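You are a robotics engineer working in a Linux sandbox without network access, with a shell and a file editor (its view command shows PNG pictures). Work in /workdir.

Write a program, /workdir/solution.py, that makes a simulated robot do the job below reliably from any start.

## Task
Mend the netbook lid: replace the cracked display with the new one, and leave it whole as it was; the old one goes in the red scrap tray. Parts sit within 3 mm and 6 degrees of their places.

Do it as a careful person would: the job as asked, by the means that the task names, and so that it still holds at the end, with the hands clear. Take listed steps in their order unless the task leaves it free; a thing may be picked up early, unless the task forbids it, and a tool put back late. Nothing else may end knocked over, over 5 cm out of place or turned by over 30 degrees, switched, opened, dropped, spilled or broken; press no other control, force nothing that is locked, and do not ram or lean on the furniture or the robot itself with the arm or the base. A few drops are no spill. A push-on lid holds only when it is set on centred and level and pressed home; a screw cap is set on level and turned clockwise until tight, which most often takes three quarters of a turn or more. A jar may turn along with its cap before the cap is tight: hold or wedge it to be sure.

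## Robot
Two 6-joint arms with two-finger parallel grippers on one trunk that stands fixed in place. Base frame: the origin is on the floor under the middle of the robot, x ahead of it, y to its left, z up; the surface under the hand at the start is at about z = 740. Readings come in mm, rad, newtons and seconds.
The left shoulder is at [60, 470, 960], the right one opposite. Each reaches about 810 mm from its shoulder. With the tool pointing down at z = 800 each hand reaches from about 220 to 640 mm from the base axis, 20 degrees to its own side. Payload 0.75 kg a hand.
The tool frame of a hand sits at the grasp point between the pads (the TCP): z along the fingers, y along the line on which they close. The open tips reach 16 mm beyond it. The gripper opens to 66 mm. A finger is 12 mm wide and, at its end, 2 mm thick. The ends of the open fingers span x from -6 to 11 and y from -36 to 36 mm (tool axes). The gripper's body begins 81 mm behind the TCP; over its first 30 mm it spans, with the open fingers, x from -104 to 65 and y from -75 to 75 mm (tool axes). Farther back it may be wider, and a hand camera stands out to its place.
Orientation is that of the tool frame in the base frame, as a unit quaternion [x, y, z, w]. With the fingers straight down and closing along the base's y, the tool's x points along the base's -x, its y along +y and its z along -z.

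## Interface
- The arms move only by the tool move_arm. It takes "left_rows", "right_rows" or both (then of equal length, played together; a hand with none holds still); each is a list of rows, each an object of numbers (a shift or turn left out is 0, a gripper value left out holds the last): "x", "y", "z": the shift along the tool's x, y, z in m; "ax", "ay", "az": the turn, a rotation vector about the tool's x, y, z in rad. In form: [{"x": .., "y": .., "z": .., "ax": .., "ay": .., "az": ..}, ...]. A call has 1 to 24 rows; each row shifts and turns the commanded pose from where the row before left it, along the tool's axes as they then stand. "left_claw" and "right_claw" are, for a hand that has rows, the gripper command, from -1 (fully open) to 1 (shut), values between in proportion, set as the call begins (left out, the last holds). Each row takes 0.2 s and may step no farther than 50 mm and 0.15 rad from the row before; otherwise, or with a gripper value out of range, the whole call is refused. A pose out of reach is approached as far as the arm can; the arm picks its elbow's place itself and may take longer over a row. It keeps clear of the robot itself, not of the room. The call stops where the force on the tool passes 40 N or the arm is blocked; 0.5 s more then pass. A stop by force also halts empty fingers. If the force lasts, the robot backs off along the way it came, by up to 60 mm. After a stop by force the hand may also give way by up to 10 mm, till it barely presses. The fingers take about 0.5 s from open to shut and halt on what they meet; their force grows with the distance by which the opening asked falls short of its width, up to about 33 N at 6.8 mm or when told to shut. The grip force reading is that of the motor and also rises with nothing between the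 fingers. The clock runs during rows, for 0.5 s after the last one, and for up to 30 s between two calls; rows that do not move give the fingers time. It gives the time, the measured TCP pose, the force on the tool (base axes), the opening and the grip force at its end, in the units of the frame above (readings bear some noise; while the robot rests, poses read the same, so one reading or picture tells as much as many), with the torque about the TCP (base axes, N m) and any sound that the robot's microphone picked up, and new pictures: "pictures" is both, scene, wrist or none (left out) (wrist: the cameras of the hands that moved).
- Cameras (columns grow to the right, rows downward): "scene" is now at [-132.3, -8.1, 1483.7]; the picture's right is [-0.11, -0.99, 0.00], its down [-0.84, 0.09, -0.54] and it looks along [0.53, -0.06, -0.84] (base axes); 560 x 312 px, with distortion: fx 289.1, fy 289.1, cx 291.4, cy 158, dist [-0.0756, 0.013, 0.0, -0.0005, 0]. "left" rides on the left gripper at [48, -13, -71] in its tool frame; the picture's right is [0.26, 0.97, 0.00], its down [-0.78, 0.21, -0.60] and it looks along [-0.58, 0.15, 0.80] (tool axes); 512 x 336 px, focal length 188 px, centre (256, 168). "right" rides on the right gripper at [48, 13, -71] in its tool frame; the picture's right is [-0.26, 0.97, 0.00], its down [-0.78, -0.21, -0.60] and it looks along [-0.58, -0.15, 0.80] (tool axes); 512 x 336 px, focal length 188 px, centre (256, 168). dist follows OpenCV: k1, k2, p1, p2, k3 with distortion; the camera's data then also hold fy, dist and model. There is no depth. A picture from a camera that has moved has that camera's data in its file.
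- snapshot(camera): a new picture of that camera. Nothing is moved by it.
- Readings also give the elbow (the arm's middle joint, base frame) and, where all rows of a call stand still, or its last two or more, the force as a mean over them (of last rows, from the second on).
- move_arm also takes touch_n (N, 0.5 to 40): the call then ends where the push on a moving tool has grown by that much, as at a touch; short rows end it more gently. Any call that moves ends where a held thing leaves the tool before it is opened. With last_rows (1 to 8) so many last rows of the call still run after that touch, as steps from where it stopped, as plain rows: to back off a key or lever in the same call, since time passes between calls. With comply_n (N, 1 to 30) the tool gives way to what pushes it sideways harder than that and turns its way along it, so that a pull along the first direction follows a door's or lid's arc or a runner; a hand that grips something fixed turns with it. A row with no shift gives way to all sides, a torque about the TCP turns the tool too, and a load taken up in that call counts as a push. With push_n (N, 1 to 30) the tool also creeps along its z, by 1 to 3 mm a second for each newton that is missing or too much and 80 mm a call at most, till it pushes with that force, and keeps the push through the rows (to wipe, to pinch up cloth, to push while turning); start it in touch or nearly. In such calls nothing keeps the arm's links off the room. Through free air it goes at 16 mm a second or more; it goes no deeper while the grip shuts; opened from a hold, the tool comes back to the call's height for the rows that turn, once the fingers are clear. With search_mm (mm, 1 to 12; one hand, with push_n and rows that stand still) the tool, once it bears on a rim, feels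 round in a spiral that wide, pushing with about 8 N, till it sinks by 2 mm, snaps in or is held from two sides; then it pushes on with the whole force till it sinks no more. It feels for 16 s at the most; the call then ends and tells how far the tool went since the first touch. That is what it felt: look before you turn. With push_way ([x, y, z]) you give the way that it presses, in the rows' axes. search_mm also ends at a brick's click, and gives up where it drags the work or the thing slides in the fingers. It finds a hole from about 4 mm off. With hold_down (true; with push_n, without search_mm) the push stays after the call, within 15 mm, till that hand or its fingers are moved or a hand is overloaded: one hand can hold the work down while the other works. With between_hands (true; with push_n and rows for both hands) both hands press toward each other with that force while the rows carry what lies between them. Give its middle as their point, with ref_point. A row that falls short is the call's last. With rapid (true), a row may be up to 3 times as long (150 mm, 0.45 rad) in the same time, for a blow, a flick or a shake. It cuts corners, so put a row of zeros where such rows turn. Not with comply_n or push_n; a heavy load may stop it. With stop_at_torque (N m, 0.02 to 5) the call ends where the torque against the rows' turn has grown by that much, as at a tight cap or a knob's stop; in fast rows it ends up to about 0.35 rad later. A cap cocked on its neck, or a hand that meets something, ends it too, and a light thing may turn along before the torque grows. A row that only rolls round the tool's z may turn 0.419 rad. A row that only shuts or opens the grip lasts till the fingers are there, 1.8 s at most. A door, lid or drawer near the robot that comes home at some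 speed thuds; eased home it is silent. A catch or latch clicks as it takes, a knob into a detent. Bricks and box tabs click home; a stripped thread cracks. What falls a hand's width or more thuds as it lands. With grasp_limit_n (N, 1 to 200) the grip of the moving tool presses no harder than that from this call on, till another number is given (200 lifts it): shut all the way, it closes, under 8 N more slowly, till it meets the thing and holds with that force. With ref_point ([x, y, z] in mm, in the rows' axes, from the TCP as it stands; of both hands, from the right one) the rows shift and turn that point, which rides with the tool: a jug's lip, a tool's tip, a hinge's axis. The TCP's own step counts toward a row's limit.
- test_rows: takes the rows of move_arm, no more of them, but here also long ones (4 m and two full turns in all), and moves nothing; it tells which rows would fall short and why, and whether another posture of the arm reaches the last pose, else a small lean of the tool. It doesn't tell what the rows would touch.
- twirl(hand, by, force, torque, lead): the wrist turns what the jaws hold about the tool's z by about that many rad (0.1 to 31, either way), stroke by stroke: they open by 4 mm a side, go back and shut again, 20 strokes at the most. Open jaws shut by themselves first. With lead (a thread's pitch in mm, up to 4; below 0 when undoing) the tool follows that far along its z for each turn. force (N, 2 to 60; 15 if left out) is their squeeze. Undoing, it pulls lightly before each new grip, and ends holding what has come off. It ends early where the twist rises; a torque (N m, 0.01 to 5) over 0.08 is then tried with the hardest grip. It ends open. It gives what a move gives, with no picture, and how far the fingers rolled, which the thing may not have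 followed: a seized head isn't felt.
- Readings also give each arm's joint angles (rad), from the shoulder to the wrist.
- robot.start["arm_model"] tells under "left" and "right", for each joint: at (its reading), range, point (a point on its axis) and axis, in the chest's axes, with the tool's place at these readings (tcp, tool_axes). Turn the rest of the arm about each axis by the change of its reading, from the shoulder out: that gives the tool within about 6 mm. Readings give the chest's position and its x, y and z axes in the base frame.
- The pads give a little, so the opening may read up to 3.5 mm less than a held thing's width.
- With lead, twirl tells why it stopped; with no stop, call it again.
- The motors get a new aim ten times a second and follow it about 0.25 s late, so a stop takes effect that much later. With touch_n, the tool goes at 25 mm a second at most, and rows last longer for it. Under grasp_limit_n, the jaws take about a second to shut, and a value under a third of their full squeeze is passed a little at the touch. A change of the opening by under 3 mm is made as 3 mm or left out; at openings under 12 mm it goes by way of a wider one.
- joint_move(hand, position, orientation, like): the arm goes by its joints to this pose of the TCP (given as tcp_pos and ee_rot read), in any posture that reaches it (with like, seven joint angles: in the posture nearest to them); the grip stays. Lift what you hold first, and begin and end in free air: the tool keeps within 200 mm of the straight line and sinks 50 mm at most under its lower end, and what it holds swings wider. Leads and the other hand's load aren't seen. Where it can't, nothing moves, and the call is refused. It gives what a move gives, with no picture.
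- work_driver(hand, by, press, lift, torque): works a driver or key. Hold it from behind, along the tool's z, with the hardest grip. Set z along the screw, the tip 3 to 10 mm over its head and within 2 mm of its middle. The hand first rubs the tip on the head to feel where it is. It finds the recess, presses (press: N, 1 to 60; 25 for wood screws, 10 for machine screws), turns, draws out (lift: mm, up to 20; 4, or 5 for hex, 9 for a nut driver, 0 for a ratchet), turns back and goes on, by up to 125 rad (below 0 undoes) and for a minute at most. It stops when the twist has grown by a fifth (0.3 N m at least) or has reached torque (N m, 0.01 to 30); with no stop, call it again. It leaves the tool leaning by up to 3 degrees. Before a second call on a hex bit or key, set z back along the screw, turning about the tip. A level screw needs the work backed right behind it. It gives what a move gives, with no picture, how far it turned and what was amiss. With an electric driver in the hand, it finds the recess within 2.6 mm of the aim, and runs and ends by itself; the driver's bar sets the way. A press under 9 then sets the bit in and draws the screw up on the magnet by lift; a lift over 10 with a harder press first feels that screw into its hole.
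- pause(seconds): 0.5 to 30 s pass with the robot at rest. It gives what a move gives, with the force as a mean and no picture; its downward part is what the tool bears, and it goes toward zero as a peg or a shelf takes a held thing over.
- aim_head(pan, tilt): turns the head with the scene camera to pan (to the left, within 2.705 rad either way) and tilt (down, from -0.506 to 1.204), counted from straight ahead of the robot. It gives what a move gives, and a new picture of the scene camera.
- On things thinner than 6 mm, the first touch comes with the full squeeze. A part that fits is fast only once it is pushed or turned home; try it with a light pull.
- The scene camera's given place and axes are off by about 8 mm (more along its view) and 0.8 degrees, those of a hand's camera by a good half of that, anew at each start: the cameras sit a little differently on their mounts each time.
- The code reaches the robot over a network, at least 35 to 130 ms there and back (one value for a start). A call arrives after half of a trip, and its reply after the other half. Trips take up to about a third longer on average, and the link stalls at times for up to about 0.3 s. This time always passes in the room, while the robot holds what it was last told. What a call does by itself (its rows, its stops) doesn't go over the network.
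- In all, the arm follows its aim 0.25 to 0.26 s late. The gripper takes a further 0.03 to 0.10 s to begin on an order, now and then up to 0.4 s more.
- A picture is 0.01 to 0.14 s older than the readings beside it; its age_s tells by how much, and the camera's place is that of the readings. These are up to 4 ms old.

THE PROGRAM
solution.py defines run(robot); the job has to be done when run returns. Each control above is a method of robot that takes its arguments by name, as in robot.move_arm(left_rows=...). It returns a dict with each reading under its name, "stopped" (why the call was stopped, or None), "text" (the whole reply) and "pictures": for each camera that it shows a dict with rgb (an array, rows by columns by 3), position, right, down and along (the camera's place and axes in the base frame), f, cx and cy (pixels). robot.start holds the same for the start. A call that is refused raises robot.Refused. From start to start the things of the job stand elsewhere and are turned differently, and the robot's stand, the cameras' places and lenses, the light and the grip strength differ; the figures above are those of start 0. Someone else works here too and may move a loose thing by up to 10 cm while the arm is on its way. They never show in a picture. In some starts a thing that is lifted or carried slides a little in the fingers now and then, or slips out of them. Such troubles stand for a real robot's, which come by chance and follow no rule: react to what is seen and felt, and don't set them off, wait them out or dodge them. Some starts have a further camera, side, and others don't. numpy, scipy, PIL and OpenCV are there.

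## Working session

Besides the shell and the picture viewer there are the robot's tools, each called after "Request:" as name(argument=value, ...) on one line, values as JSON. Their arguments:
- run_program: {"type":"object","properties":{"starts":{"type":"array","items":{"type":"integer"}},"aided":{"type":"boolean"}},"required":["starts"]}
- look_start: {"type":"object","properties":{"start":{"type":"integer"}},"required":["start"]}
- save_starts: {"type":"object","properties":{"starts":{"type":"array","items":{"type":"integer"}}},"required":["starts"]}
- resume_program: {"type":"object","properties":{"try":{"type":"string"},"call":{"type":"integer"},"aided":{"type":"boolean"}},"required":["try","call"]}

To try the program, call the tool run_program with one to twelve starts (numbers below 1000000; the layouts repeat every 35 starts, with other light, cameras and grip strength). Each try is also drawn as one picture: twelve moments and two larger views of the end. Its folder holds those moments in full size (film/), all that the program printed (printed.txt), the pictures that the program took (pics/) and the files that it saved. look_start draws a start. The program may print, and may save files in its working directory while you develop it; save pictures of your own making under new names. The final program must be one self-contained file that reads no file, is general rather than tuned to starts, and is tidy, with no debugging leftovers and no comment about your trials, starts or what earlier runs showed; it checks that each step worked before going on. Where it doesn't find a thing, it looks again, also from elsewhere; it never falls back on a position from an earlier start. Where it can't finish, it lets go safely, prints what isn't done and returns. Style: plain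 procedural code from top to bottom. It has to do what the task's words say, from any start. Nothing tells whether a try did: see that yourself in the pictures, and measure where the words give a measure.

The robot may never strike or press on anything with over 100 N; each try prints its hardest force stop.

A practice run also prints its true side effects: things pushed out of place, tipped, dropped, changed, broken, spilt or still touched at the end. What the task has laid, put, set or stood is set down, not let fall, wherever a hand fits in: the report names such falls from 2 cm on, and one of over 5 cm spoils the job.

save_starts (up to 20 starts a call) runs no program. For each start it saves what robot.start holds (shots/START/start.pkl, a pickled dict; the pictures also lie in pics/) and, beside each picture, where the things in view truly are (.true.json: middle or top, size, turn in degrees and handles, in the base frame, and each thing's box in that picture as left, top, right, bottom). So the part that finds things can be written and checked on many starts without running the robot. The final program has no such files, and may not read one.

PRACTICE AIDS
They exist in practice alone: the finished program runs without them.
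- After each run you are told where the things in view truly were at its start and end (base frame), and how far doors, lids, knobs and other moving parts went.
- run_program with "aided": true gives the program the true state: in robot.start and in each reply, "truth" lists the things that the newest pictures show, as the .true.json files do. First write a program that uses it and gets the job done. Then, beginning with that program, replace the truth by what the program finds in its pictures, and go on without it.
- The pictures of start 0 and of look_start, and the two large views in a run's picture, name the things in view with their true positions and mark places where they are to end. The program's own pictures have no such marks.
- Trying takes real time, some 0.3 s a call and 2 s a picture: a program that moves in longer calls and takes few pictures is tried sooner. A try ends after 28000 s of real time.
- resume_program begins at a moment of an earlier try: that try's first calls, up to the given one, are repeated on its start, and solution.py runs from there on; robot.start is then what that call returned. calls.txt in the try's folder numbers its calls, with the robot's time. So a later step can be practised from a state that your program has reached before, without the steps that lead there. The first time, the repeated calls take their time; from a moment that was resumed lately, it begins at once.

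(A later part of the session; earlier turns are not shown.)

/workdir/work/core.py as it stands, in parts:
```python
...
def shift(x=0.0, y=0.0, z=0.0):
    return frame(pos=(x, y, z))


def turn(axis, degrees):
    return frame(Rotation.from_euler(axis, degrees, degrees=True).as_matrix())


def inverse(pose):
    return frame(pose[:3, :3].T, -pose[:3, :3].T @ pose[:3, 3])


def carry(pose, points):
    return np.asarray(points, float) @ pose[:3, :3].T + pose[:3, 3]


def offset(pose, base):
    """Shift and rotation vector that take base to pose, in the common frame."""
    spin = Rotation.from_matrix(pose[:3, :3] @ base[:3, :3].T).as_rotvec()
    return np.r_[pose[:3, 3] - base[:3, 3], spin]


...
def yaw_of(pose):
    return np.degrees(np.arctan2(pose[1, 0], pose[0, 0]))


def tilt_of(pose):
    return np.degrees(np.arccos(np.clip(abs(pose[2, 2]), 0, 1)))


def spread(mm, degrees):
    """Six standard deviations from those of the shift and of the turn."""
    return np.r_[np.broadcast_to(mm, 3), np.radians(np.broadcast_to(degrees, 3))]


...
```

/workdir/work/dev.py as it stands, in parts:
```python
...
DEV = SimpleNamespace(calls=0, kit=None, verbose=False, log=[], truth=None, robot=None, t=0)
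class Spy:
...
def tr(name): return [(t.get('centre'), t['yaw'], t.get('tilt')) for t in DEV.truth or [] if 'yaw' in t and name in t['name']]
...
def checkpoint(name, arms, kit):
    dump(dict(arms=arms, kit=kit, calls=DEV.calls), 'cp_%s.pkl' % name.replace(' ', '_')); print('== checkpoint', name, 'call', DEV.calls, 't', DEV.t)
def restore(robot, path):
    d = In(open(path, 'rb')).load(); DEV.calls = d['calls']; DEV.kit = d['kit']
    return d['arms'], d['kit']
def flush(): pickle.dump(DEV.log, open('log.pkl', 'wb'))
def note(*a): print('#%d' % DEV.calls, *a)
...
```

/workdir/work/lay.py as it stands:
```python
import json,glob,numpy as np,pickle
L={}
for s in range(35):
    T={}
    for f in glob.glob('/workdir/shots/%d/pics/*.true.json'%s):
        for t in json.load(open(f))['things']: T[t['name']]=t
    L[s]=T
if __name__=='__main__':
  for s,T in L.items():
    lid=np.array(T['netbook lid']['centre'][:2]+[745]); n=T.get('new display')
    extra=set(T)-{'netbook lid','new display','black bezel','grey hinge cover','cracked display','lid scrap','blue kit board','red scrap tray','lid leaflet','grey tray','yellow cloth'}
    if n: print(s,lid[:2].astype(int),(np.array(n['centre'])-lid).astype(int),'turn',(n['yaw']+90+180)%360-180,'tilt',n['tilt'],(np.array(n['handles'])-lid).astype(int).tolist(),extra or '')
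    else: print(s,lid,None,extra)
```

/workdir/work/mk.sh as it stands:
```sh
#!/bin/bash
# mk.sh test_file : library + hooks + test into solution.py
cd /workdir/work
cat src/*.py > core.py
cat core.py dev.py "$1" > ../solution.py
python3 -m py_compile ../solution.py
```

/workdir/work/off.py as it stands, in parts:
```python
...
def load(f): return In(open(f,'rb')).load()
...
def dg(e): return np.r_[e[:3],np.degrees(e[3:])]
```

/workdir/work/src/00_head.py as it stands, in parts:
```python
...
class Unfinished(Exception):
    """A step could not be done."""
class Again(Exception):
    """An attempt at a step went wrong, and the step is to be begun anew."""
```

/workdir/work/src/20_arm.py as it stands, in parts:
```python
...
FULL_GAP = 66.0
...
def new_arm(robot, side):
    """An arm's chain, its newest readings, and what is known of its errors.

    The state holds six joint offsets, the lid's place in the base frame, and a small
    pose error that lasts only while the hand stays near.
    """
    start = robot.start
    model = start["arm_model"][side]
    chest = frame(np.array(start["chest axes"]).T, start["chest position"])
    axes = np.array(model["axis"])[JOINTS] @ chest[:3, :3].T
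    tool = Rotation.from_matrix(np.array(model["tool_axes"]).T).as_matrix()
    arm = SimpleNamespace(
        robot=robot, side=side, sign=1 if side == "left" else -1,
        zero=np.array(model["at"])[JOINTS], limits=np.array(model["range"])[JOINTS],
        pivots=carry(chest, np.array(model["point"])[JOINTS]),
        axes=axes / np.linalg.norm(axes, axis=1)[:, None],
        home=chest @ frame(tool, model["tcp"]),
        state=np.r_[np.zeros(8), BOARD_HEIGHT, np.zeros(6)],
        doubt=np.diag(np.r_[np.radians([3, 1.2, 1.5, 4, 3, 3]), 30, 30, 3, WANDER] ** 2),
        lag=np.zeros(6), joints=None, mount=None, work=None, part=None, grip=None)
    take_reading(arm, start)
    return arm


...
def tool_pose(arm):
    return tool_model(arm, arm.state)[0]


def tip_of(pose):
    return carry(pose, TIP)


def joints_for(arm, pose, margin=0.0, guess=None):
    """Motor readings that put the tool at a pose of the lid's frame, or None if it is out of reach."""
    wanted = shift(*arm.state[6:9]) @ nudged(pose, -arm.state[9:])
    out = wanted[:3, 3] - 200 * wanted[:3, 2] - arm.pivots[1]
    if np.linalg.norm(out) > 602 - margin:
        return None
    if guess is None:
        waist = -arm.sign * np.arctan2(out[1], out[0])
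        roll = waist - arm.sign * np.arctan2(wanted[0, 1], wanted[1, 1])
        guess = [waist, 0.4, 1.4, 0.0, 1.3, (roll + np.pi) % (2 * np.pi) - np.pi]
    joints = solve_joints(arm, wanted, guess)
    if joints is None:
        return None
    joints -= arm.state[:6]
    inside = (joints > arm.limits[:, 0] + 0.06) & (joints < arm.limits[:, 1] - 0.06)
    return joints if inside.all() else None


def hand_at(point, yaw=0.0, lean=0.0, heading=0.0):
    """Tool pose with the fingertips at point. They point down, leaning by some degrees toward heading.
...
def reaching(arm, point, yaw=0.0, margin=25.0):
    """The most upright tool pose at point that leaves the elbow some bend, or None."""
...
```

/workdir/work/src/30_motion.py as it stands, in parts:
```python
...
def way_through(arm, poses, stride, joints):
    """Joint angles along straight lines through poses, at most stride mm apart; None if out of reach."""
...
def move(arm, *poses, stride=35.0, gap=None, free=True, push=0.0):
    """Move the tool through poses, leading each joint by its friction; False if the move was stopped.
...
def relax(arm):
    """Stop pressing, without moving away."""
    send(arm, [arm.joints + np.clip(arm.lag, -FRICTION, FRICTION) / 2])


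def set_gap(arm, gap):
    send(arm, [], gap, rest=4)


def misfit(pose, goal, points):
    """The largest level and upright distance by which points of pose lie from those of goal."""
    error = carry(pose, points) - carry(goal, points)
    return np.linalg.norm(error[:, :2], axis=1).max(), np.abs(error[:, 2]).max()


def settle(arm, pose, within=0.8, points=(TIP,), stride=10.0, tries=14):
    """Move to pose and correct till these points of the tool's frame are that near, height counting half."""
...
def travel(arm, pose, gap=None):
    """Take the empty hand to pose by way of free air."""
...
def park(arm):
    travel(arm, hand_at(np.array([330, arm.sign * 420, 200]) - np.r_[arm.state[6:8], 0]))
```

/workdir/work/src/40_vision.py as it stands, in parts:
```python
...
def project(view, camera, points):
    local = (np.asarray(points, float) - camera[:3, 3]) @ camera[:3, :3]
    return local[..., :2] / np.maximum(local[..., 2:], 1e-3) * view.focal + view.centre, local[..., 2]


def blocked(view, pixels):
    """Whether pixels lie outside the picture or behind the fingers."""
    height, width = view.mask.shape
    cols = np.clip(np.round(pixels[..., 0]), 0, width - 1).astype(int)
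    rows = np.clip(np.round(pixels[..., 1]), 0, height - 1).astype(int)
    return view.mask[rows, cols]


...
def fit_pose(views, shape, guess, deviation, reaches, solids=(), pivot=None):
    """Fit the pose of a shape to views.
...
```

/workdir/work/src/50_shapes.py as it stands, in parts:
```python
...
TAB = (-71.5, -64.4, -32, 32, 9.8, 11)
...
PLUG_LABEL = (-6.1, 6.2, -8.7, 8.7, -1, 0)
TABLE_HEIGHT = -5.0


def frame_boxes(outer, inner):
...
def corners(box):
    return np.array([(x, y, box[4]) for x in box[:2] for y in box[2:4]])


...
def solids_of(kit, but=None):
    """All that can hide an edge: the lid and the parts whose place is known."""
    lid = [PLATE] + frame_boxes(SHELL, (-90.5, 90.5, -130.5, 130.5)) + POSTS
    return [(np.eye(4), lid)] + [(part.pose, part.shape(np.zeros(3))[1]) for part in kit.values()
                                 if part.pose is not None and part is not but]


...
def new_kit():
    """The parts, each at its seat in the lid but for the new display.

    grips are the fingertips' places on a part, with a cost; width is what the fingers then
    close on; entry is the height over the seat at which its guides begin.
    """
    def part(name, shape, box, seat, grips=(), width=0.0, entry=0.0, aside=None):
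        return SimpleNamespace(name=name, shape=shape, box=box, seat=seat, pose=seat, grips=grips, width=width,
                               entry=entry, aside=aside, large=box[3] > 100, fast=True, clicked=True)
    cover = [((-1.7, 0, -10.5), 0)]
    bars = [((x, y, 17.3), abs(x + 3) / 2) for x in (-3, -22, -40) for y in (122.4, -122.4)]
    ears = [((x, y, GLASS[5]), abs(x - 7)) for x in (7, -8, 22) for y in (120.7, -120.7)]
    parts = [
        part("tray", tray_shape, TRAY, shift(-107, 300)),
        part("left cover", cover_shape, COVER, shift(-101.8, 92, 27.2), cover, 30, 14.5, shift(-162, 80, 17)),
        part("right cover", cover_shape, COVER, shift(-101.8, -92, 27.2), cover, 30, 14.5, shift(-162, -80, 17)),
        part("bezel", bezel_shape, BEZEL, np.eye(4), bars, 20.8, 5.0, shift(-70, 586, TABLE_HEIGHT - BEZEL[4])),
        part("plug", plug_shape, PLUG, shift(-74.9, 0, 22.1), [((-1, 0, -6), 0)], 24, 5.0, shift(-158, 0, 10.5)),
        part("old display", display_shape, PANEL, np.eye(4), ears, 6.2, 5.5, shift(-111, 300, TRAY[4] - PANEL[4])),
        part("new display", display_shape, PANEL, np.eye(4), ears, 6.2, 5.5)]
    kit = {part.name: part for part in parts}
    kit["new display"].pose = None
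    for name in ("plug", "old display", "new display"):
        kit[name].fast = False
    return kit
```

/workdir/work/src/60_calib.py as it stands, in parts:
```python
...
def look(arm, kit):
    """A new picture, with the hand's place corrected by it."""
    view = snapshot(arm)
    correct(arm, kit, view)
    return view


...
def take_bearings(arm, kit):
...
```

```bash
cd /workdir/work; cat > src/70_find.py <<'E'
# ---------------------------------------------------------------- finding loose parts

CONFIRMED = 0.62                                             # share of a part's edges that a picture has to show


def refit(kit, part, views, guess, deviation, pivot=None):
    """Fit a part's pose near guess, searching wider while too few of its edges agree."""
    best = (guess, 0, 0)
    for reaches in ((3, 2, 1.5), (7, 4.5, 3, 2, 1.5), (14, 9, 6, 4, 2.5, 1.5)):
        fit = fit_pose(views, part.shape, guess, deviation, reaches, solids_of(kit, part), pivot)
        best = fit if fit[1] > best[1] + 0.02 else best
        if best[1] > 0.85:
            break
    return best


def likely_places(view, part, around, radius, yaws, count=5):
    """Level poses near the point around in which the outline of a part's top suits a picture best."""
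    cell = 2.0 if part.large else 0.8
    top = [edge for edge in part.shape(np.array([0, 0, 1e4]))[0] if edge[0][2] == edge[1][2] == part.box[5]]
    half = int(np.abs([edge[1][:2] for edge in top]).max() / cell) + 2
    kernels = np.zeros((2, 2 * half + 1, 2 * half + 1), np.float32)
    for a, b, _, out in top:
        i0, j0, i1, j1 = np.round(np.r_[a[:2], b[:2]] / cell).astype(int) + half
        kernels[int(out[0] == 0), i0:i1 + 1, j0:j1 + 1] = 1
    steps = np.arange(-int(radius / cell) - half, int(radius / cell) + half + 1) * cell
    grid = np.stack(np.meshgrid(steps, steps, [part.box[5]], indexing="ij"), -1)[:, :, 0]
    peaks = []
    for yaw in yaws:
        place = shift(*around) @ turn("z", yaw)
        pixels = project(view, view.camera, carry(place, grid))[0].astype(np.float32)
        unseen = cv2.dilate(blocked(view, pixels).astype(np.uint8), np.ones((5, 5), np.uint8)) > 0
        flat = np.stack([cv2.remap(channel, pixels, None, cv2.INTER_LINEAR) for channel in view.channels], -1)
        slopes = [np.sqrt((cv2.Sobel(flat, -1, axis, 1 - axis) / 8) ** 2 @ np.float32([1, 0.3, 0.3])) for axis in (0, 1)]
        score = 0
        for axis in (0, 1):
            edge = np.clip((slopes[axis] - slopes[1 - axis]) / 5, 0, 1) * ~unseen
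            edge = cv2.GaussianBlur(cv2.dilate(edge, np.ones((3, 1) if axis == 0 else (1, 3))), (0, 0), 1.0)
            score = score + cv2.filter2D(np.where(unseen, 0.25, edge).astype(np.float32), -1, kernels[axis])
        tops = (score == cv2.dilate(score, np.ones((9, 9)))) & (np.hypot(grid[..., 0], grid[..., 1]) < radius)
        best = np.argsort(score[tops])[-count:]
        peaks += [(value, place @ shift(x, y)) for value, (x, y, _) in zip(score[tops][best], grid[tops][best])]
    places = []
    for _, pose in sorted(peaks, key=lambda peak: -peak[0]):
        if all(misfit(pose, other, corners(part.box))[0] > 7 * cell for other in places):
            places.append(pose)
            if len(places) == count:
                break
    return places


def colour_at(view, pose, points):
    """The median colour at those points of a part that a picture shows, or None."""
    pixels, depth = project(view, view.camera, carry(pose, points))
    pixels = pixels[(depth > 15) & ~blocked(view, pixels)].round().astype(int)
    return np.median(view.rgb[pixels[:, 1], pixels[:, 0]], 0) if len(pixels) > len(points) / 4 else None


def greenness(view, pose):
    """How green the place of a display's contact tab looks, or None."""
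    colour = colour_at(view, pose, [(-68.5, y, TAB[5]) for y in range(-28, 29, 2) if abs(y) > 11])
    return None if colour is None else (colour[1] - (colour[0] + colour[2]) / 2) / (colour.mean() + 10)


def search_part(kit, part, view, around, radius):
    """The pose of a resting part that suits a picture best, and the share of its edges confirmed."""
    deviation = spread((10, 10, 6), (4, 4, 5)) if part.large else spread((5, 5, 0.5), (0.5, 0.5, 12))
    fits = [] if part.pose is None else [refit(kit, part, [view], part.pose, deviation)]
    if not fits or fits[0][1] < 0.8:
        if part.shape is display_shape:
            places = likely_places(view, part, around, radius, range(0, 180, 3))
            places += [pose @ shift(14.7) @ turn("z", 180) for pose in places]
        else:
            yaws = yaw_of(part.pose) + (np.arange(-45, 46, 3) if part.large else np.arange(-72, 73, 8))
            places = likely_places(view, part, around, radius, yaws)
        fits += [refit(kit, part, [view], pose, deviation) for pose in places]
    fits = [fit for fit in fits if fit[2] > (60 if part.large else 12)] or [(None, 0, 0)]
    note('search', part.name, [(round(f[1], 2), f[2]) for f in fits])  # dev
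    return max(fits, key=lambda fit: fit[1])[:2]


def look_over(arms, kit, point, yaw=0.0):
    """A picture from over a point, taken by the nearer arm."""
    arm = min(arms, key=lambda arm: np.linalg.norm(point[:2] + arm.state[6:8] - arm.pivots[1][:2]))
    pose = reaching(arm, point - turn("z", arm.sign * yaw)[:3, 0] * point[2] / 8, arm.sign * yaw)
    if pose is None:
        return None
    bring(arms, arm)
    travel(arm, pose, gap=FULL_GAP)
    return look(arm, kit)


def find(arms, kit, part):
    """Look for a loose part, first where it was and then from other places."""
    around = STOCK if part.pose is None else part.pose[:3, 3]
    height = 230 if part.large else 90
    for dx, dy, dz, yaw in ((0, 0, 0, 0), (0, 0, 60, -60), (-30, 70, 40, 0), (-30, -70, 40, 30), (60, 0, 60, -30)):
        view = look_over(arms, kit, np.r_[around[:2], height] + (dx, dy, dz), yaw)
        if view is not None:
            pose, share = search_part(kit, part, view, around, 170 if part.large else 130)
            if share > CONFIRMED:
                part.pose = pose
                note('found', part.name, pose[:3, 3], 'yaw %.1f tilt %.1f' % (yaw_of(pose), tilt_of(pose)), greenness(view, pose), greenness(view, pose @ shift(14.7) @ turn("z", 180)), tr(part.name.split()[-1] if 'cover' in part.name else part.name.split()[0]))  # dev
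                return
    raise Unfinished("the %s was not found" % part.name)


E
cat > src/80_handle.py <<'E'
# ---------------------------------------------------------------- taking, carrying and fitting

CARRY_HEIGHT = 36.0                                          # of a carried part's underside


def bring(arms, arm):
    """Make room for an arm to work."""
    for other in arms:
        if other is not arm and other.part is None and not other.parked:
            park(other)
            other.parked = True
    arm.parked = False


def level_at(part, pose, yaw):
    return shift(*pose[:2, 3], CARRY_HEIGHT - part.box[4]) @ turn("z", yaw)


def carrying(part, goal, spin):
    """A part's poses on its way: up, round by spin degrees, and across."""
    yaws = yaw_of(goal) - np.linspace(spin, 0, int(abs(spin) / 30) + 2)
    return [level_at(part, part.pose, yaw) for yaw in yaws] + [level_at(part, goal, yaws[-1])]


def plan_grip(arms, part, goal):
    """The arm, the hand's pose on the part and the turn in degrees that suit best to take it to goal."""
    options = []
    for arm in arms:
        distance = np.linalg.norm(goal[:2, 3] + arm.state[6:8] - arm.pivots[1][:2])
        for point, cost in part.grips:
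            for flip in (0, 180):
                for lean in range(-24 if part.large else 0, 31 if flip else 43, 6):
                    tip = np.add(point, (0, 0, 4.85 * abs(np.sin(np.radians(lean)))))
                    options.append((cost + abs(lean) + flip / 20 + distance / 50, arm, hand_at(tip, flip, lean)))
    short = (yaw_of(goal) - yaw_of(part.pose) + 180) % 360 - 180
    for _, arm, hand in sorted(options, key=lambda option: option[0]):
        joints = joints_for(arm, part.pose @ hand, 18, slack=0.2)
        if joints is not None and joints_for(arm, goal @ hand, 18, slack=0.2) is not None:
            for spin in (short, short - np.copysign(360, short)):
                poses = [pose @ hand for pose in [part.pose] + carrying(part, goal, spin) + [goal]]
                if way_through(arm, poses, 50, joints) is not None:
                    return arm, hand, spin
    raise Unfinished("no hand can take the %s to its place" % part.name)


def opening(part):
    return part.width + (10 if part.width < 10 else 13)


def holding(arm):
    return abs(arm.gap - arm.part.width + 0.5) < 2.5


def check_resting(arm, kit, part, deviation):
    """Measure a part again from where the hand is."""
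    pose, share, _ = refit(kit, part, [look(arm, kit)], part.pose, deviation)
    note('rest', part.name, round(share, 2), _, dg(offset(pose, part.pose)))  # dev
    if share < CONFIRMED - 0.1:
        part.fast = False
        raise Again("the %s is not where it was" % part.name)
    if not part.fast:
        part.pose = pose


def take(arm, kit, part, hand):
    """Close in on a part, looking at it on the way, and grip it."""
    travel(arm, shift(z=55) @ part.pose @ hand, gap=opening(part))
    check_resting(arm, kit, part, spread((5, 5, 3), 2) if part.large else spread((4, 4, 0.5), (0.5, 0.5, 8)))
    settle(arm, shift(z=16) @ part.pose @ hand, 1.5)
    check_resting(arm, kit, part, spread(2, 0.7) if part.large else spread((2, 2, 0.5), (0.5, 0.5, 4)))
    pose = part.pose @ hand
    settle(arm, shift(z=12) @ pose, 1.0)
    arm.work = part
    if part.shape is display_shape:
        for depth in (1, 2.5, 4):
            move(arm, shift(z=-depth) @ pose, stride=4, free=False)
            if tool_pose(arm)[2, 3] < pose[2, 3] + 0.6:
                break
    else:
        settle(arm, pose, 1.0, stride=5, tries=5)
    note('at grip', dg(offset(tool_pose(arm), pose)))  # dev
    set_gap(arm, 0)
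    hand = inverse(part.pose) @ tool_pose(arm)
    arm.part, arm.grip, part.fast = part, inverse(hand), False
    if not holding(arm):
        raise Again("the fingers missed the %s" % part.name)


def measure_held(arm, kit, helper=None):
    """Measure how the held part sits in the hand; a helper's camera watches its far end."""
    part = arm.part
    if not holding(arm):
        raise Again("the %s slipped from the fingers" % part.name)
    views = [look(eye, kit) for eye in (arm, helper) if eye is not None]
    deviation = spread((3, 0.7, 2), (4, 3, 1)) if part.large else spread((2, 0.5, 0.8), (0.7, 3, 0.7))
    pose, share, _ = refit(kit, part, views, part.pose, deviation, tool_pose(arm))
    note('held', part.name, round(share, 2), _, 'change', dg(offset(pose, part.pose)), 'pose', dg(offset(pose, part.seat)), tr(part.name.split()[-1] if 'cover' in part.name else part.name.split()[0].replace('old', 'crack')))  # dev
    if share < CONFIRMED - 0.15:
        raise Again("the %s is not seen in the hand" % part.name)
    part.pose, arm.grip = pose, inverse(tool_pose(arm)) @ pose


def move_part(arm, *poses, **options):
    done = move(arm, *[pose @ inverse(arm.grip) for pose in poses], **options)
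    if not holding(arm):
        raise Again("the %s slipped from the fingers" % arm.part.name)
    return done


def settle_part(arm, pose, within):
    settle(arm, pose @ inverse(arm.grip), within, carry(arm.grip, corners(arm.part.box)), stride=6)


def carry_over(arm, kit, goal, spin):
    """Lift the held part and carry it till it hangs over goal."""
    part = arm.part
    start = yaw_of(part.pose)
    move_part(arm, shift(z=CARRY_HEIGHT - carry(part.pose, corners(part.box))[:, 2].min()) @ part.pose,
              stride=4, free=False)
    measure_held(arm, kit)
    spin -= (yaw_of(part.pose) - start + 180) % 360 - 180
    move_part(arm, *carrying(part, goal, spin), stride=14)
    measure_held(arm, kit)


def let_go(arm):
    """Open the fingers and draw them back upward."""
    part = arm.part
    relax(arm)
    arm.part = None
    set_gap(arm, opening(part) - 2)
    move(arm, shift(z=30) @ tool_pose(arm), stride=6)


def set_down(arm, kit, goal):
    settle_part(arm, shift(z=22 if arm.part.large else 6) @ goal, 2.0)
    move_part(arm, shift(z=-1) @ goal, stride=4, free=False, push=1)
    note('down', dg(offset(arm.part.pose, goal)))  # dev
    let_go(arm)


def watch(helper, kit, arm):
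    """Bring the free hand's camera to the far end of a large part's seat."""
    pose = reaching(helper, np.array([-30, -arm.sign * 165, 95]), -helper.sign * 80)
    helper.parked = False
    travel(helper, pose, gap=FULL_GAP)


def lower_in(arm, kit, helper):
    """Lower the held part into its guides."""
    part = arm.part
    for attempt in range(8):
        settle_part(arm, shift(z=part.entry + (10 if part.large else 4)) @ part.seat, 1.5)
        measure_held(arm, kit, helper)
        settle_part(arm, shift(z=part.entry + (3.5 if part.large else 2)) @ part.seat, 0.9 if part.large else 0.6)
        note('hover', dg(offset(part.pose, part.seat)))  # dev
        move_part(arm, part.seat, stride=2.5, free=False, push=3)
        note('lowered', dg(offset(part.pose, part.seat)), arm.force, part.clicked)  # dev
        measure_held(arm, kit, helper)
        level, upright = misfit(part.pose, part.seat, corners(part.box))
        note('misfit', round(level, 1), round(upright, 1))  # dev
        if part.clicked and part.shape is not display_shape or level < 1.6 and upright < 2.5:
            return
        move_part(arm, shift(z=part.entry + 6) @ part.pose, stride=4, free=False)
    raise Again("the %s does not go into its guides" % part.name)


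def press_home(arm):
    part = arm.part
    for push in (10, 16, 22, 28):
        if part.clicked:
            break
        move_part(arm, shift(z=-part.pose[2, 3] + part.seat[2, 3]) @ part.pose, stride=2, free=False, push=push)
        note('pressed', push, dg(offset(part.pose, part.seat)), arm.force, part.clicked)  # dev


def take_out(arms, kit, part):
    """Take a part off the lid and set it down aside."""
    if not part.fast:
        find(arms, kit, part)
    arm, hand, spin = plan_grip(arms, part, part.aside)
    note('plan', part.name, arm.side, tip_of(hand), hand[:3, 2], hand[0, 0], spin)  # dev
    bring(arms, arm)
    take(arm, kit, part, hand)
    carry_over(arm, kit, part.aside, spin)
    set_down(arm, kit, part.aside)


def put_in(arms, kit, part):
    """Fetch a part and fit it in its seat."""
    find(arms, kit, part)
    arm, hand, spin = plan_grip(arms, part, part.seat)
    note('plan', part.name, arm.side, tip_of(hand), hand[:3, 2], hand[0, 0], spin)  # dev
    bring(arms, arm)
    take(arm, kit, part, hand)
    part.clicked = False
    carry_over(arm, kit, part.seat, spin)
    helper = next(other for other in arms if other is not arm) if part.large else None
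    if helper:
        watch(helper, kit, arm)
    lower_in(arm, kit, helper)
    if part.shape is not display_shape:
        press_home(arm)
    let_go(arm)
    check_resting(arm, kit, part, spread(2, 1))
    note('final', part.name, dg(offset(part.pose, part.seat)), part.clicked)  # dev
    part.pose, part.fast = part.seat, True


E
python3 - <<'E'
s=open('src/20_arm.py').read()
s=s.replace("guess=None):","guess=None, slack=0.06):").replace("arm.limits[:, 0] + 0.06","arm.limits[:, 0] + slack").replace("arm.limits[:, 1] - 0.06","arm.limits[:, 1] - slack")
s=s.replace("work=None,","parked=True, work=None,")
open('src/20_arm.py','w').write(s)
s=open('src/50_shapes.py').read()
s=s.replace("TABLE_HEIGHT = -5.0\n","TABLE_HEIGHT = -5.0\nSTOCK = np.array([-80.0, -325.0, -1.0])                      # where the search for the new display begins\n")
s=s.replace('''for name in ("plug", "old display", "new display"):
        kit[name].fast = False''','''kit["new display"].fast = False''')
open('src/50_shapes.py','w').write(s)
E
cat > t9.py <<'E'
RESUME = None
STEPS = [(take_out, n) for n in ('left cover', 'right cover', 'bezel', 'plug', 'old display')] + [(put_in, n) for n in ('new display', 'plug', 'bezel', 'left cover', 'right cover')]
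def run(robot):
    robot = Spy(robot)
    try:
        if RESUME: arms, kit = restore(robot, '/workdir/runs/%s/cp_%d.pkl' % RESUME); first = RESUME[1]
        else:
            arms = [new_arm(robot, s) for s in ('left', 'right')]; kit = DEV.kit = new_kit(); first = 0
            for a in arms: move(a, hand_at((300, a.sign * 400, 270)))
            for arm in arms: take_bearings(arm, kit)
        for i, (step, name) in enumerate(STEPS):
            if i >= first:
                checkpoint(str(i), arms, kit); step(arms, kit, kit[name])
        for a in arms: park(a)
    except (Again, Unfinished) as e: print('FAILED', e)
    flush()
E
./mk.sh t9.py; cat > pl.py <<'E'
from off import *
from lay import L
import time
for s,T in L.items():
    st=load('../shots/%d/start.pkl'%s); arms=[new_arm(SimpleNamespace(start=st),x) for x in ('left','right')]
    lid=np.array(T['netbook lid']['centre'][:2]+[745.])
    for a in arms: a.state[6:9]=lid
    kit=new_kit(); n=T['new display']; out=[]; t=time.time()
    kit['new display'].pose=shift(*(np.array(n['centre'])-lid))@turn('z',n['yaw']+90)@shift(-3.8,0,-15.6)
    for name,p in kit.items():
        if name=='tray' or (name!='new display' and s not in (0,2,4,7,9,15)): continue
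        try: a,h,sp=plan_grip(arms,p,p.seat if p.aside is None else p.aside); out.append('%s:%s %s lean%d flip%d spin%d'%(name,a.side[0],tip_of(h)[:2].round().astype(int),round(np.degrees(np.arcsin(h[0,2]))),h[0,0]>0,sp))
        except Unfinished as e: out.append(str(e))
    print(s,'; '.join(out),'%.1fs'%(time.time()-t))
E
python3 pl.py
```

```text
0 left cover:l [-2  0] lean0 flip0 spin0; right cover:r [-2  0] lean0 flip0 spin0; bezel:l [ -3 122] lean0 flip0 spin0; plug:l [-1  0] lean12 flip0 spin0; old display:l [  7 121] lean0 flip0 spin0; new display:r [   7 -121] lean0 flip0 spin19 0.2s
1 new display:r [   7 -121] lean0 flip0 spin-183 0.1s
2 left cover:l [-2  0] lean0 flip0 spin0; right cover:l [-2  0] lean0 flip0 spin0; bezel:l [ -3 122] lean0 flip0 spin0; plug:l [-1  0] lean0 flip0 spin0; old display:l [  7 121] lean0 flip0 spin0; new display:r [   7 -121] lean30 flip0 spin92 0.4s
3 new display:r [   7 -121] lean0 flip0 spin-2 0.1s
4 left cover:l [-2  0] lean0 flip0 spin0; right cover:r [-2  0] lean0 flip0 spin0; bezel:l [ -3 122] lean0 flip0 spin0; plug:l [-1  0] lean0 flip0 spin0; old display:l [  7 121] lean0 flip0 spin0; new display:r [   7 -121] lean12 flip0 spin-182 0.3s
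5 new display:r [   7 -121] lean24 flip1 spin145 1.0s
6 new display:r [   7 -121] lean0 flip0 spin92 0.1s
7 left cover:l [-2  0] lean0 flip0 spin0; right cover:r [-2  0] lean0 flip0 spin0; bezel:l [ -3 122] lean6 flip0 spin0; plug:r [-1  0] lean0 flip0 spin0; old display:l [  7 121] lean12 flip0 spin0; new display:r [   7 -121] lean0 flip0 spin62 0.2s
8 new display:r [   7 -121] lean0 flip0 spin-2 0.1s
9 left cover:r [-2  0] lean0 flip0 spin0; right cover:r [-2  0] lean0 flip0 spin0; bezel:l [ -3 122] lean24 flip0 spin0; plug:r [-1  0] lean0 flip0 spin0; old display:l [  7 121] lean30 flip0 spin0; new display:r [   7 -121] lean0 flip0 spin132 0.3s
10 new display:r [   7 -121] lean30 flip0 spin92 0.2s
11 new display:r [   7 -121] lean6 flip1 spin138 0.2s
12 new display:r [   7 -121] lean0 flip0 spin22 0.1s
13 new display:r [   7 -121] lean24 flip1 spin145 0.9s
14 new display:r [   7 -121] lean0 flip0 spin-182 0.1s
15 left cover:r [-2  0] lean0 flip0 spin0; right cover:r [-2  0] lean0 flip0 spin0; no hand can take the bezel to its place; plug:r [-1  0] lean0 flip0 spin0; old display:r [  -8 -121] lean36 flip0 spin0; new display:r [   7 -121] lean0 flip0 spin89 0.4s
16 new display:r [   7 -121] lean0 flip0 spin-5 0.0s
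17 new display:r [   7 -121] lean0 flip0 spin-167 0.1s
18 new display:r [   7 -121] lean12 flip1 spin126 0.1s
19 new display:r [   7 -121] lean0 flip0 spin20 0.0s
20 new display:r [   7 -121] lean0 flip0 spin31 0.0s
21 new display:r [   7 -121] lean0 flip0 spin5 0.0s
22 new display:r [   7 -121] lean0 flip0 spin91 0.1s
23 new display:r [   7 -121] lean0 flip0 spin104 0.1s
24 new display:r [   7 -121] lean0 flip0 spin30 0.0s
25 new display:r [   7 -121] lean0 flip0 spin-175 0.1s
26 new display:r [   7 -121] lean0 flip0 spin122 0.1s
27 new display:r [   7 -121] lean0 flip0 spin-196 0.1s
28 new display:r [   7 -121] lean0 flip0 spin-191 0.1s
29 new display:r [   7 -121] lean0 flip0 spin-102 0.1s
30 new display:r [   7 -121] lean12 flip0 spin83 0.1s
31 new display:r [   7 -121] lean0 flip0 spin-86 0.1s
32 new display:r [   7 -121] lean0 flip0 spin-172 0.1s
33 new display:r [   7 -121] lean0 flip0 spin-62 0.1s
34 new display:r [   7 -121] lean12 flip0 spin62 0.1s
```

Request:
run_program(starts=[0], aided=true)

```text
start 0: the program crashed; ended at 8 s after 4 calls; force stops 0; side effects: none; picture: runs/017_start0/film.png
truly, at the start (base frame, mm): new display middle [402.0, -381.0, 759.0], turned -109.0 degrees; black bezel middle [493.0, 0.0, 764.0], turned -90.0 degrees; grey hinge cover middle [396.0, 92.0, 764.0], turned -90.0 degrees; grey hinge cover middle [396.0, -92.0, 764.0], turned -90.0 degrees; cracked display middle [497.0, 0.0, 760.0], turned -90.0 degrees; lid scrap top [386.0, 300.0, 749.0], turned -90.0 degrees; blue kit board middle [458.0, 0.0, 746.0], turned -90.0 degrees; netbook lid middle [493.0, 0.0, 757.0], turned -90.0 degrees; red scrap tray middle [386.0, 300.0, 756.0], turned -90.0 degrees
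truly, at the end (base frame, mm): new display middle [402.0, -381.0, 759.0], turned -109.0 degrees; black bezel middle [493.0, 0.0, 764.0], turned -90.0 degrees; grey hinge cover middle [396.0, 92.0, 764.0], turned -90.0 degrees; grey hinge cover middle [396.0, -92.0, 764.0], turned -90.0 degrees; cracked display middle [497.0, 0.0, 760.0], turned -90.0 degrees; lid scrap top [386.0, 300.0, 749.0], turned -90.0 degrees; red scrap tray middle [386.0, 300.0, 756.0], turned -90.0 degrees; blue kit board middle [458.0, 0.0, 746.0], turned -90.0 degrees; netbook lid middle [493.0, 0.0, 757.0], turned -90.0 degrees
Traceback (most recent call last):
  File "solution.py", line 1200, in run
    for arm in arms: take_bearings(arm, kit)
                     ~~~~~~~~~~~~~^^^^^^^^^^
  File "solution.py", line 823, in take_bearings
    view, joints = find_lid(arm, kit)
                   ~~~~~~~~^^^^^^^^^^
  File "solution.py", line 785, in find_lid
    assume_lid(arm, search_board(arm, view)[0])
                    ~~~~~~~~~~~~^^^^^^^^^^^
  File "solution.py", line 699, in search_board
    tray = within(TRAY, x - TRAY_PLACE[0, 3], y - TRAY_PLACE[1, 3])
                            ^^^^^^^^^^
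NameError: name 'TRAY_PLACE' is not defined
```

```bash
cd /workdir/work; ls; ls src; wc -l src/*.py; cat mk.sh; cat src/00_head.py src/10_geom.py src/20_arm.py
```

```text
V.pkl
a.png
arm1.py
arm2.py
arm3.py
b.png
ba.py
ba2.py
ba3.py
ba4.py
c.png
core.py
crop.py
dev.py
fing.pkl
fing.py
fing2.py
fit.py
fp.py
kin.py
lagan.py
lay.py
lib0.py
m0.png
m1.png
m1.py
mk.sh
model.py
mont.py
o.txt
off.py
p.pkl
p2.pkl
p3.pkl
pl.py
src
stiff.py
sv.py
t1.py
t2.py
t3.py
t4.py
t5.py
t6.py
t7.py
t8.py
t9.py
vis.py
00_head.py
10_geom.py
20_arm.py
30_motion.py
40_vision.py
50_shapes.py
60_calib.py
70_find.py
80_handle.py
   24 src/00_head.py
   48 src/10_geom.py
  145 src/20_arm.py
  110 src/30_motion.py
  207 src/40_vision.py
  110 src/50_shapes.py
  187 src/60_calib.py
  107 src/70_find.py
  209 src/80_handle.py
 1147 total
#!/bin/bash
# mk.sh test_file : library + hooks + test into solution.py
cd /workdir/work
cat src/*.py > core.py
cat core.py dev.py "$1" > ../solution.py
python3 -m py_compile ../solution.py
"""Replace the cracked display of the netbook lid.

Lengths are in mm and angles in rad, unless a name says degrees. Work is done in the
lid's frame: its origin lies on the kit board under the middle of the lid, x points away
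from the hinges, y toward the scrap tray and z up.
"""
import re
from types import SimpleNamespace

import cv2
import numpy as np
from scipy.ndimage import map_coordinates
from scipy.optimize import least_squares
from scipy.spatial.transform import Rotation


class Unfinished(Exception):
    """A step could not be done."""


    """An attempt at a step went wrong, and the step is to be begun anew."""


# ---------------------------------------------------------------- geometry

def frame(rot=np.eye(3), pos=(0, 0, 0)):
    out = np.eye(4)
    out[:3, :3] = rot
    out[:3, 3] = pos
    return out


def shift(x=0.0, y=0.0, z=0.0):
    return frame(pos=(x, y, z))


def turn(axis, degrees):
    return frame(Rotation.from_euler(axis, degrees, degrees=True).as_matrix())


def inverse(pose):
    return frame(pose[:3, :3].T, -pose[:3, :3].T @ pose[:3, 3])


def carry(pose, points):
    return np.asarray(points, float) @ pose[:3, :3].T + pose[:3, 3]


def offset(pose, base):
    """Shift and rotation vector that take base to pose, in the common frame."""
    spin = Rotation.from_matrix(pose[:3, :3] @ base[:3, :3].T).as_rotvec()
    return np.r_[pose[:3, 3] - base[:3, 3], spin]


def nudged(pose, step):
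    return frame(Rotation.from_rotvec(step[3:]).as_matrix() @ pose[:3, :3], pose[:3, 3] + step[:3])


def yaw_of(pose):
    return np.degrees(np.arctan2(pose[1, 0], pose[0, 0]))


def tilt_of(pose):
    return np.degrees(np.arccos(np.clip(abs(pose[2, 2]), 0, 1)))


def spread(mm, degrees):
    """Six standard deviations from those of the shift and of the turn."""
    return np.r_[np.broadcast_to(mm, 3), np.radians(np.broadcast_to(degrees, 3))]


# ---------------------------------------------------------------- arm model

JOINTS = [0, 1, 3, 4, 5, 6]
FRICTION = np.radians([0.32, 0.74, 0.42, 0.1, 0.05, 0.25])   # half the dead band of each joint
LEARNING = np.array([0.8, 0.8, 0.6, 0.5, 0.4, 0.5])
SMALL = np.radians([0.06, 0.06, 0.1, 0.1, 0.1, 0.2])
STIFFNESS = np.degrees([1.5, 4.2, 4.0, 0.5, 1.6, 0.2]) * 1000   # N mm per rad
SAG = np.radians([0.0, 0.4, 0.0, 0.0, 0.2, 0.0])
FULL_GAP = 66.0
TIP = np.array([3.0, 0.0, 16.0])                             # middle of the fingertips, tool frame
BOARD_HEIGHT = 745.0
CLEAR_HEIGHT = 70.0
WANDER = spread(0.7, 0.2)                                    # pose error that no joint offset explains


def new_arm(robot, side):
    """An arm's chain, its newest readings, and what is known of its errors.

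    The state holds six joint offsets, the lid's place in the base frame, and a small
    pose error that lasts only while the hand stays near.
    """
    start = robot.start
    model = start["arm_model"][side]
    chest = frame(np.array(start["chest axes"]).T, start["chest position"])
    axes = np.array(model["axis"])[JOINTS] @ chest[:3, :3].T
    tool = Rotation.from_matrix(np.array(model["tool_axes"]).T).as_matrix()
    arm = SimpleNamespace(
        robot=robot, side=side, sign=1 if side == "left" else -1,
        zero=np.array(model["at"])[JOINTS], limits=np.array(model["range"])[JOINTS],
        pivots=carry(chest, np.array(model["point"])[JOINTS]),
        axes=axes / np.linalg.norm(axes, axis=1)[:, None],
        home=chest @ frame(tool, model["tcp"]),
        state=np.r_[np.zeros(8), BOARD_HEIGHT, np.zeros(6)],
        doubt=np.diag(np.r_[np.radians([3, 1.2, 1.5, 4, 3, 3]), 30, 30, 3, WANDER] ** 2),
        lag=np.zeros(6), joints=None, mount=None, parked=True, work=None, part=None, grip=None)
    take_reading(arm, start)
    return arm


def chain(arm, joints):
    """Tool pose in the base frame at these joint angles, and its Jacobian."""
    pose, axes, pivots = np.eye(4), [], []
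    spins = Rotation.from_rotvec(arm.axes * (joints - arm.zero)[:, None]).as_matrix()
    for axis, pivot, spin in zip(arm.axes, arm.pivots, spins):
        axes.append(pose[:3, :3] @ axis)
        pivots.append(carry(pose, pivot))
        pose = pose @ frame(spin, pivot - spin @ pivot)
    pose = pose @ arm.home
    return pose, np.r_[np.cross(axes, pose[:3, 3] - pivots).T, np.transpose(axes)]


def solve_joints(arm, pose, guess):
    """Joint angles near guess for a tool pose in the base frame, or None."""
    joints = np.array(guess, float)
    for _ in range(40):
        now, jacobian = chain(arm, joints)
        error = offset(pose, now)
        if np.abs(error * [1, 1, 1, 200, 200, 200]).max() < 0.01:
            return joints
        step = np.linalg.lstsq(jacobian, error, rcond=None)[0]
        joints += step / max(1, np.abs(step).max() / 0.3)
    return None


def take_reading(arm, reply):
    side = arm.side
    joints = np.array(reply[side + "_joint angles"])[JOINTS]
    pose, jacobian = chain(arm, joints)
    error = np.array(reply[side + "_tcp_pos"]) - pose[:3, 3]
    slope = jacobian[:3]
    joints += slope.T @ np.linalg.solve(slope @ slope.T + 1e4 * np.eye(3), error)
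    if arm.joints is not None:
        moved = offset(chain(arm, joints)[0], chain(arm, arm.joints)[0])
        keep = np.exp(-np.linalg.norm(moved * [1, 1, 1, 200, 200, 200]) / 80 - 0.01)
        fade = np.r_[np.ones(9), np.full(6, keep)]
        arm.state = arm.state * fade
        arm.doubt = arm.doubt * np.outer(fade, fade) + np.diag(np.r_[np.zeros(9), WANDER ** 2 * (1 - keep ** 2)])
    arm.joints = joints
    arm.gap = reply[side + "_finger_gap"]
    arm.force = np.array(reply[side + "_contact_force"])
    follow(arm)


def follow(arm):
    if arm.part is not None:
        arm.part.pose = tool_pose(arm) @ arm.grip


def tool_model(arm, state):
    """Tool pose in the lid's frame for a state, and its derivative by that state."""
    pose, jacobian = chain(arm, arm.joints + state[:6])
    pose = nudged(shift(*-state[6:9]) @ pose, state[9:])
    return pose, np.c_[jacobian, np.r_[-np.eye(3), np.zeros((3, 3))], np.eye(6)]


def tool_pose(arm):
    return tool_model(arm, arm.state)[0]


def tip_of(pose):
    return carry(pose, TIP)


def joints_for(arm, pose, margin=0.0, guess=None, slack=0.06):
    """Motor readings that put the tool at a pose of the lid's frame, or None if it is out of reach."""
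    wanted = shift(*arm.state[6:9]) @ nudged(pose, -arm.state[9:])
    out = wanted[:3, 3] - 200 * wanted[:3, 2] - arm.pivots[1]
    if np.linalg.norm(out) > 602 - margin:
        return None
    if guess is None:
        waist = -arm.sign * np.arctan2(out[1], out[0])
        roll = waist - arm.sign * np.arctan2(wanted[0, 1], wanted[1, 1])
        guess = [waist, 0.4, 1.4, 0.0, 1.3, (roll + np.pi) % (2 * np.pi) - np.pi]
    joints = solve_joints(arm, wanted, guess)
    if joints is None:
        return None
    joints -= arm.state[:6]
    inside = (joints > arm.limits[:, 0] + slack) & (joints < arm.limits[:, 1] - slack)
    return joints if inside.all() else None


def hand_at(point, yaw=0.0, lean=0.0, heading=0.0):
    """Tool pose with the fingertips at point. They point down, leaning by some degrees toward heading.

    At yaw 0 the fingers close along y and the camera looks along x.
    """
    leaning = turn("z", heading) @ turn("y", -lean) @ turn("z", -heading)
    return shift(*point) @ leaning @ turn("z", yaw) @ turn("y", 180) @ shift(*-TIP)


def bearing(arm, point):
    """Direction in degrees from the arm's shoulder to a point."""
    out = np.asarray(point)[:2] + arm.state[6:8] - arm.pivots[1][:2]
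    return np.degrees(np.arctan2(out[1], out[0]))


def reaching(arm, point, yaw=0.0, margin=25.0):
    """The most upright tool pose at point that leaves the elbow some bend, or None."""
    for lean in range(0, 50, 2):
        pose = hand_at(point, yaw, lean, bearing(arm, point))
        if joints_for(arm, pose, margin) is not None:
            return pose
    return None
```

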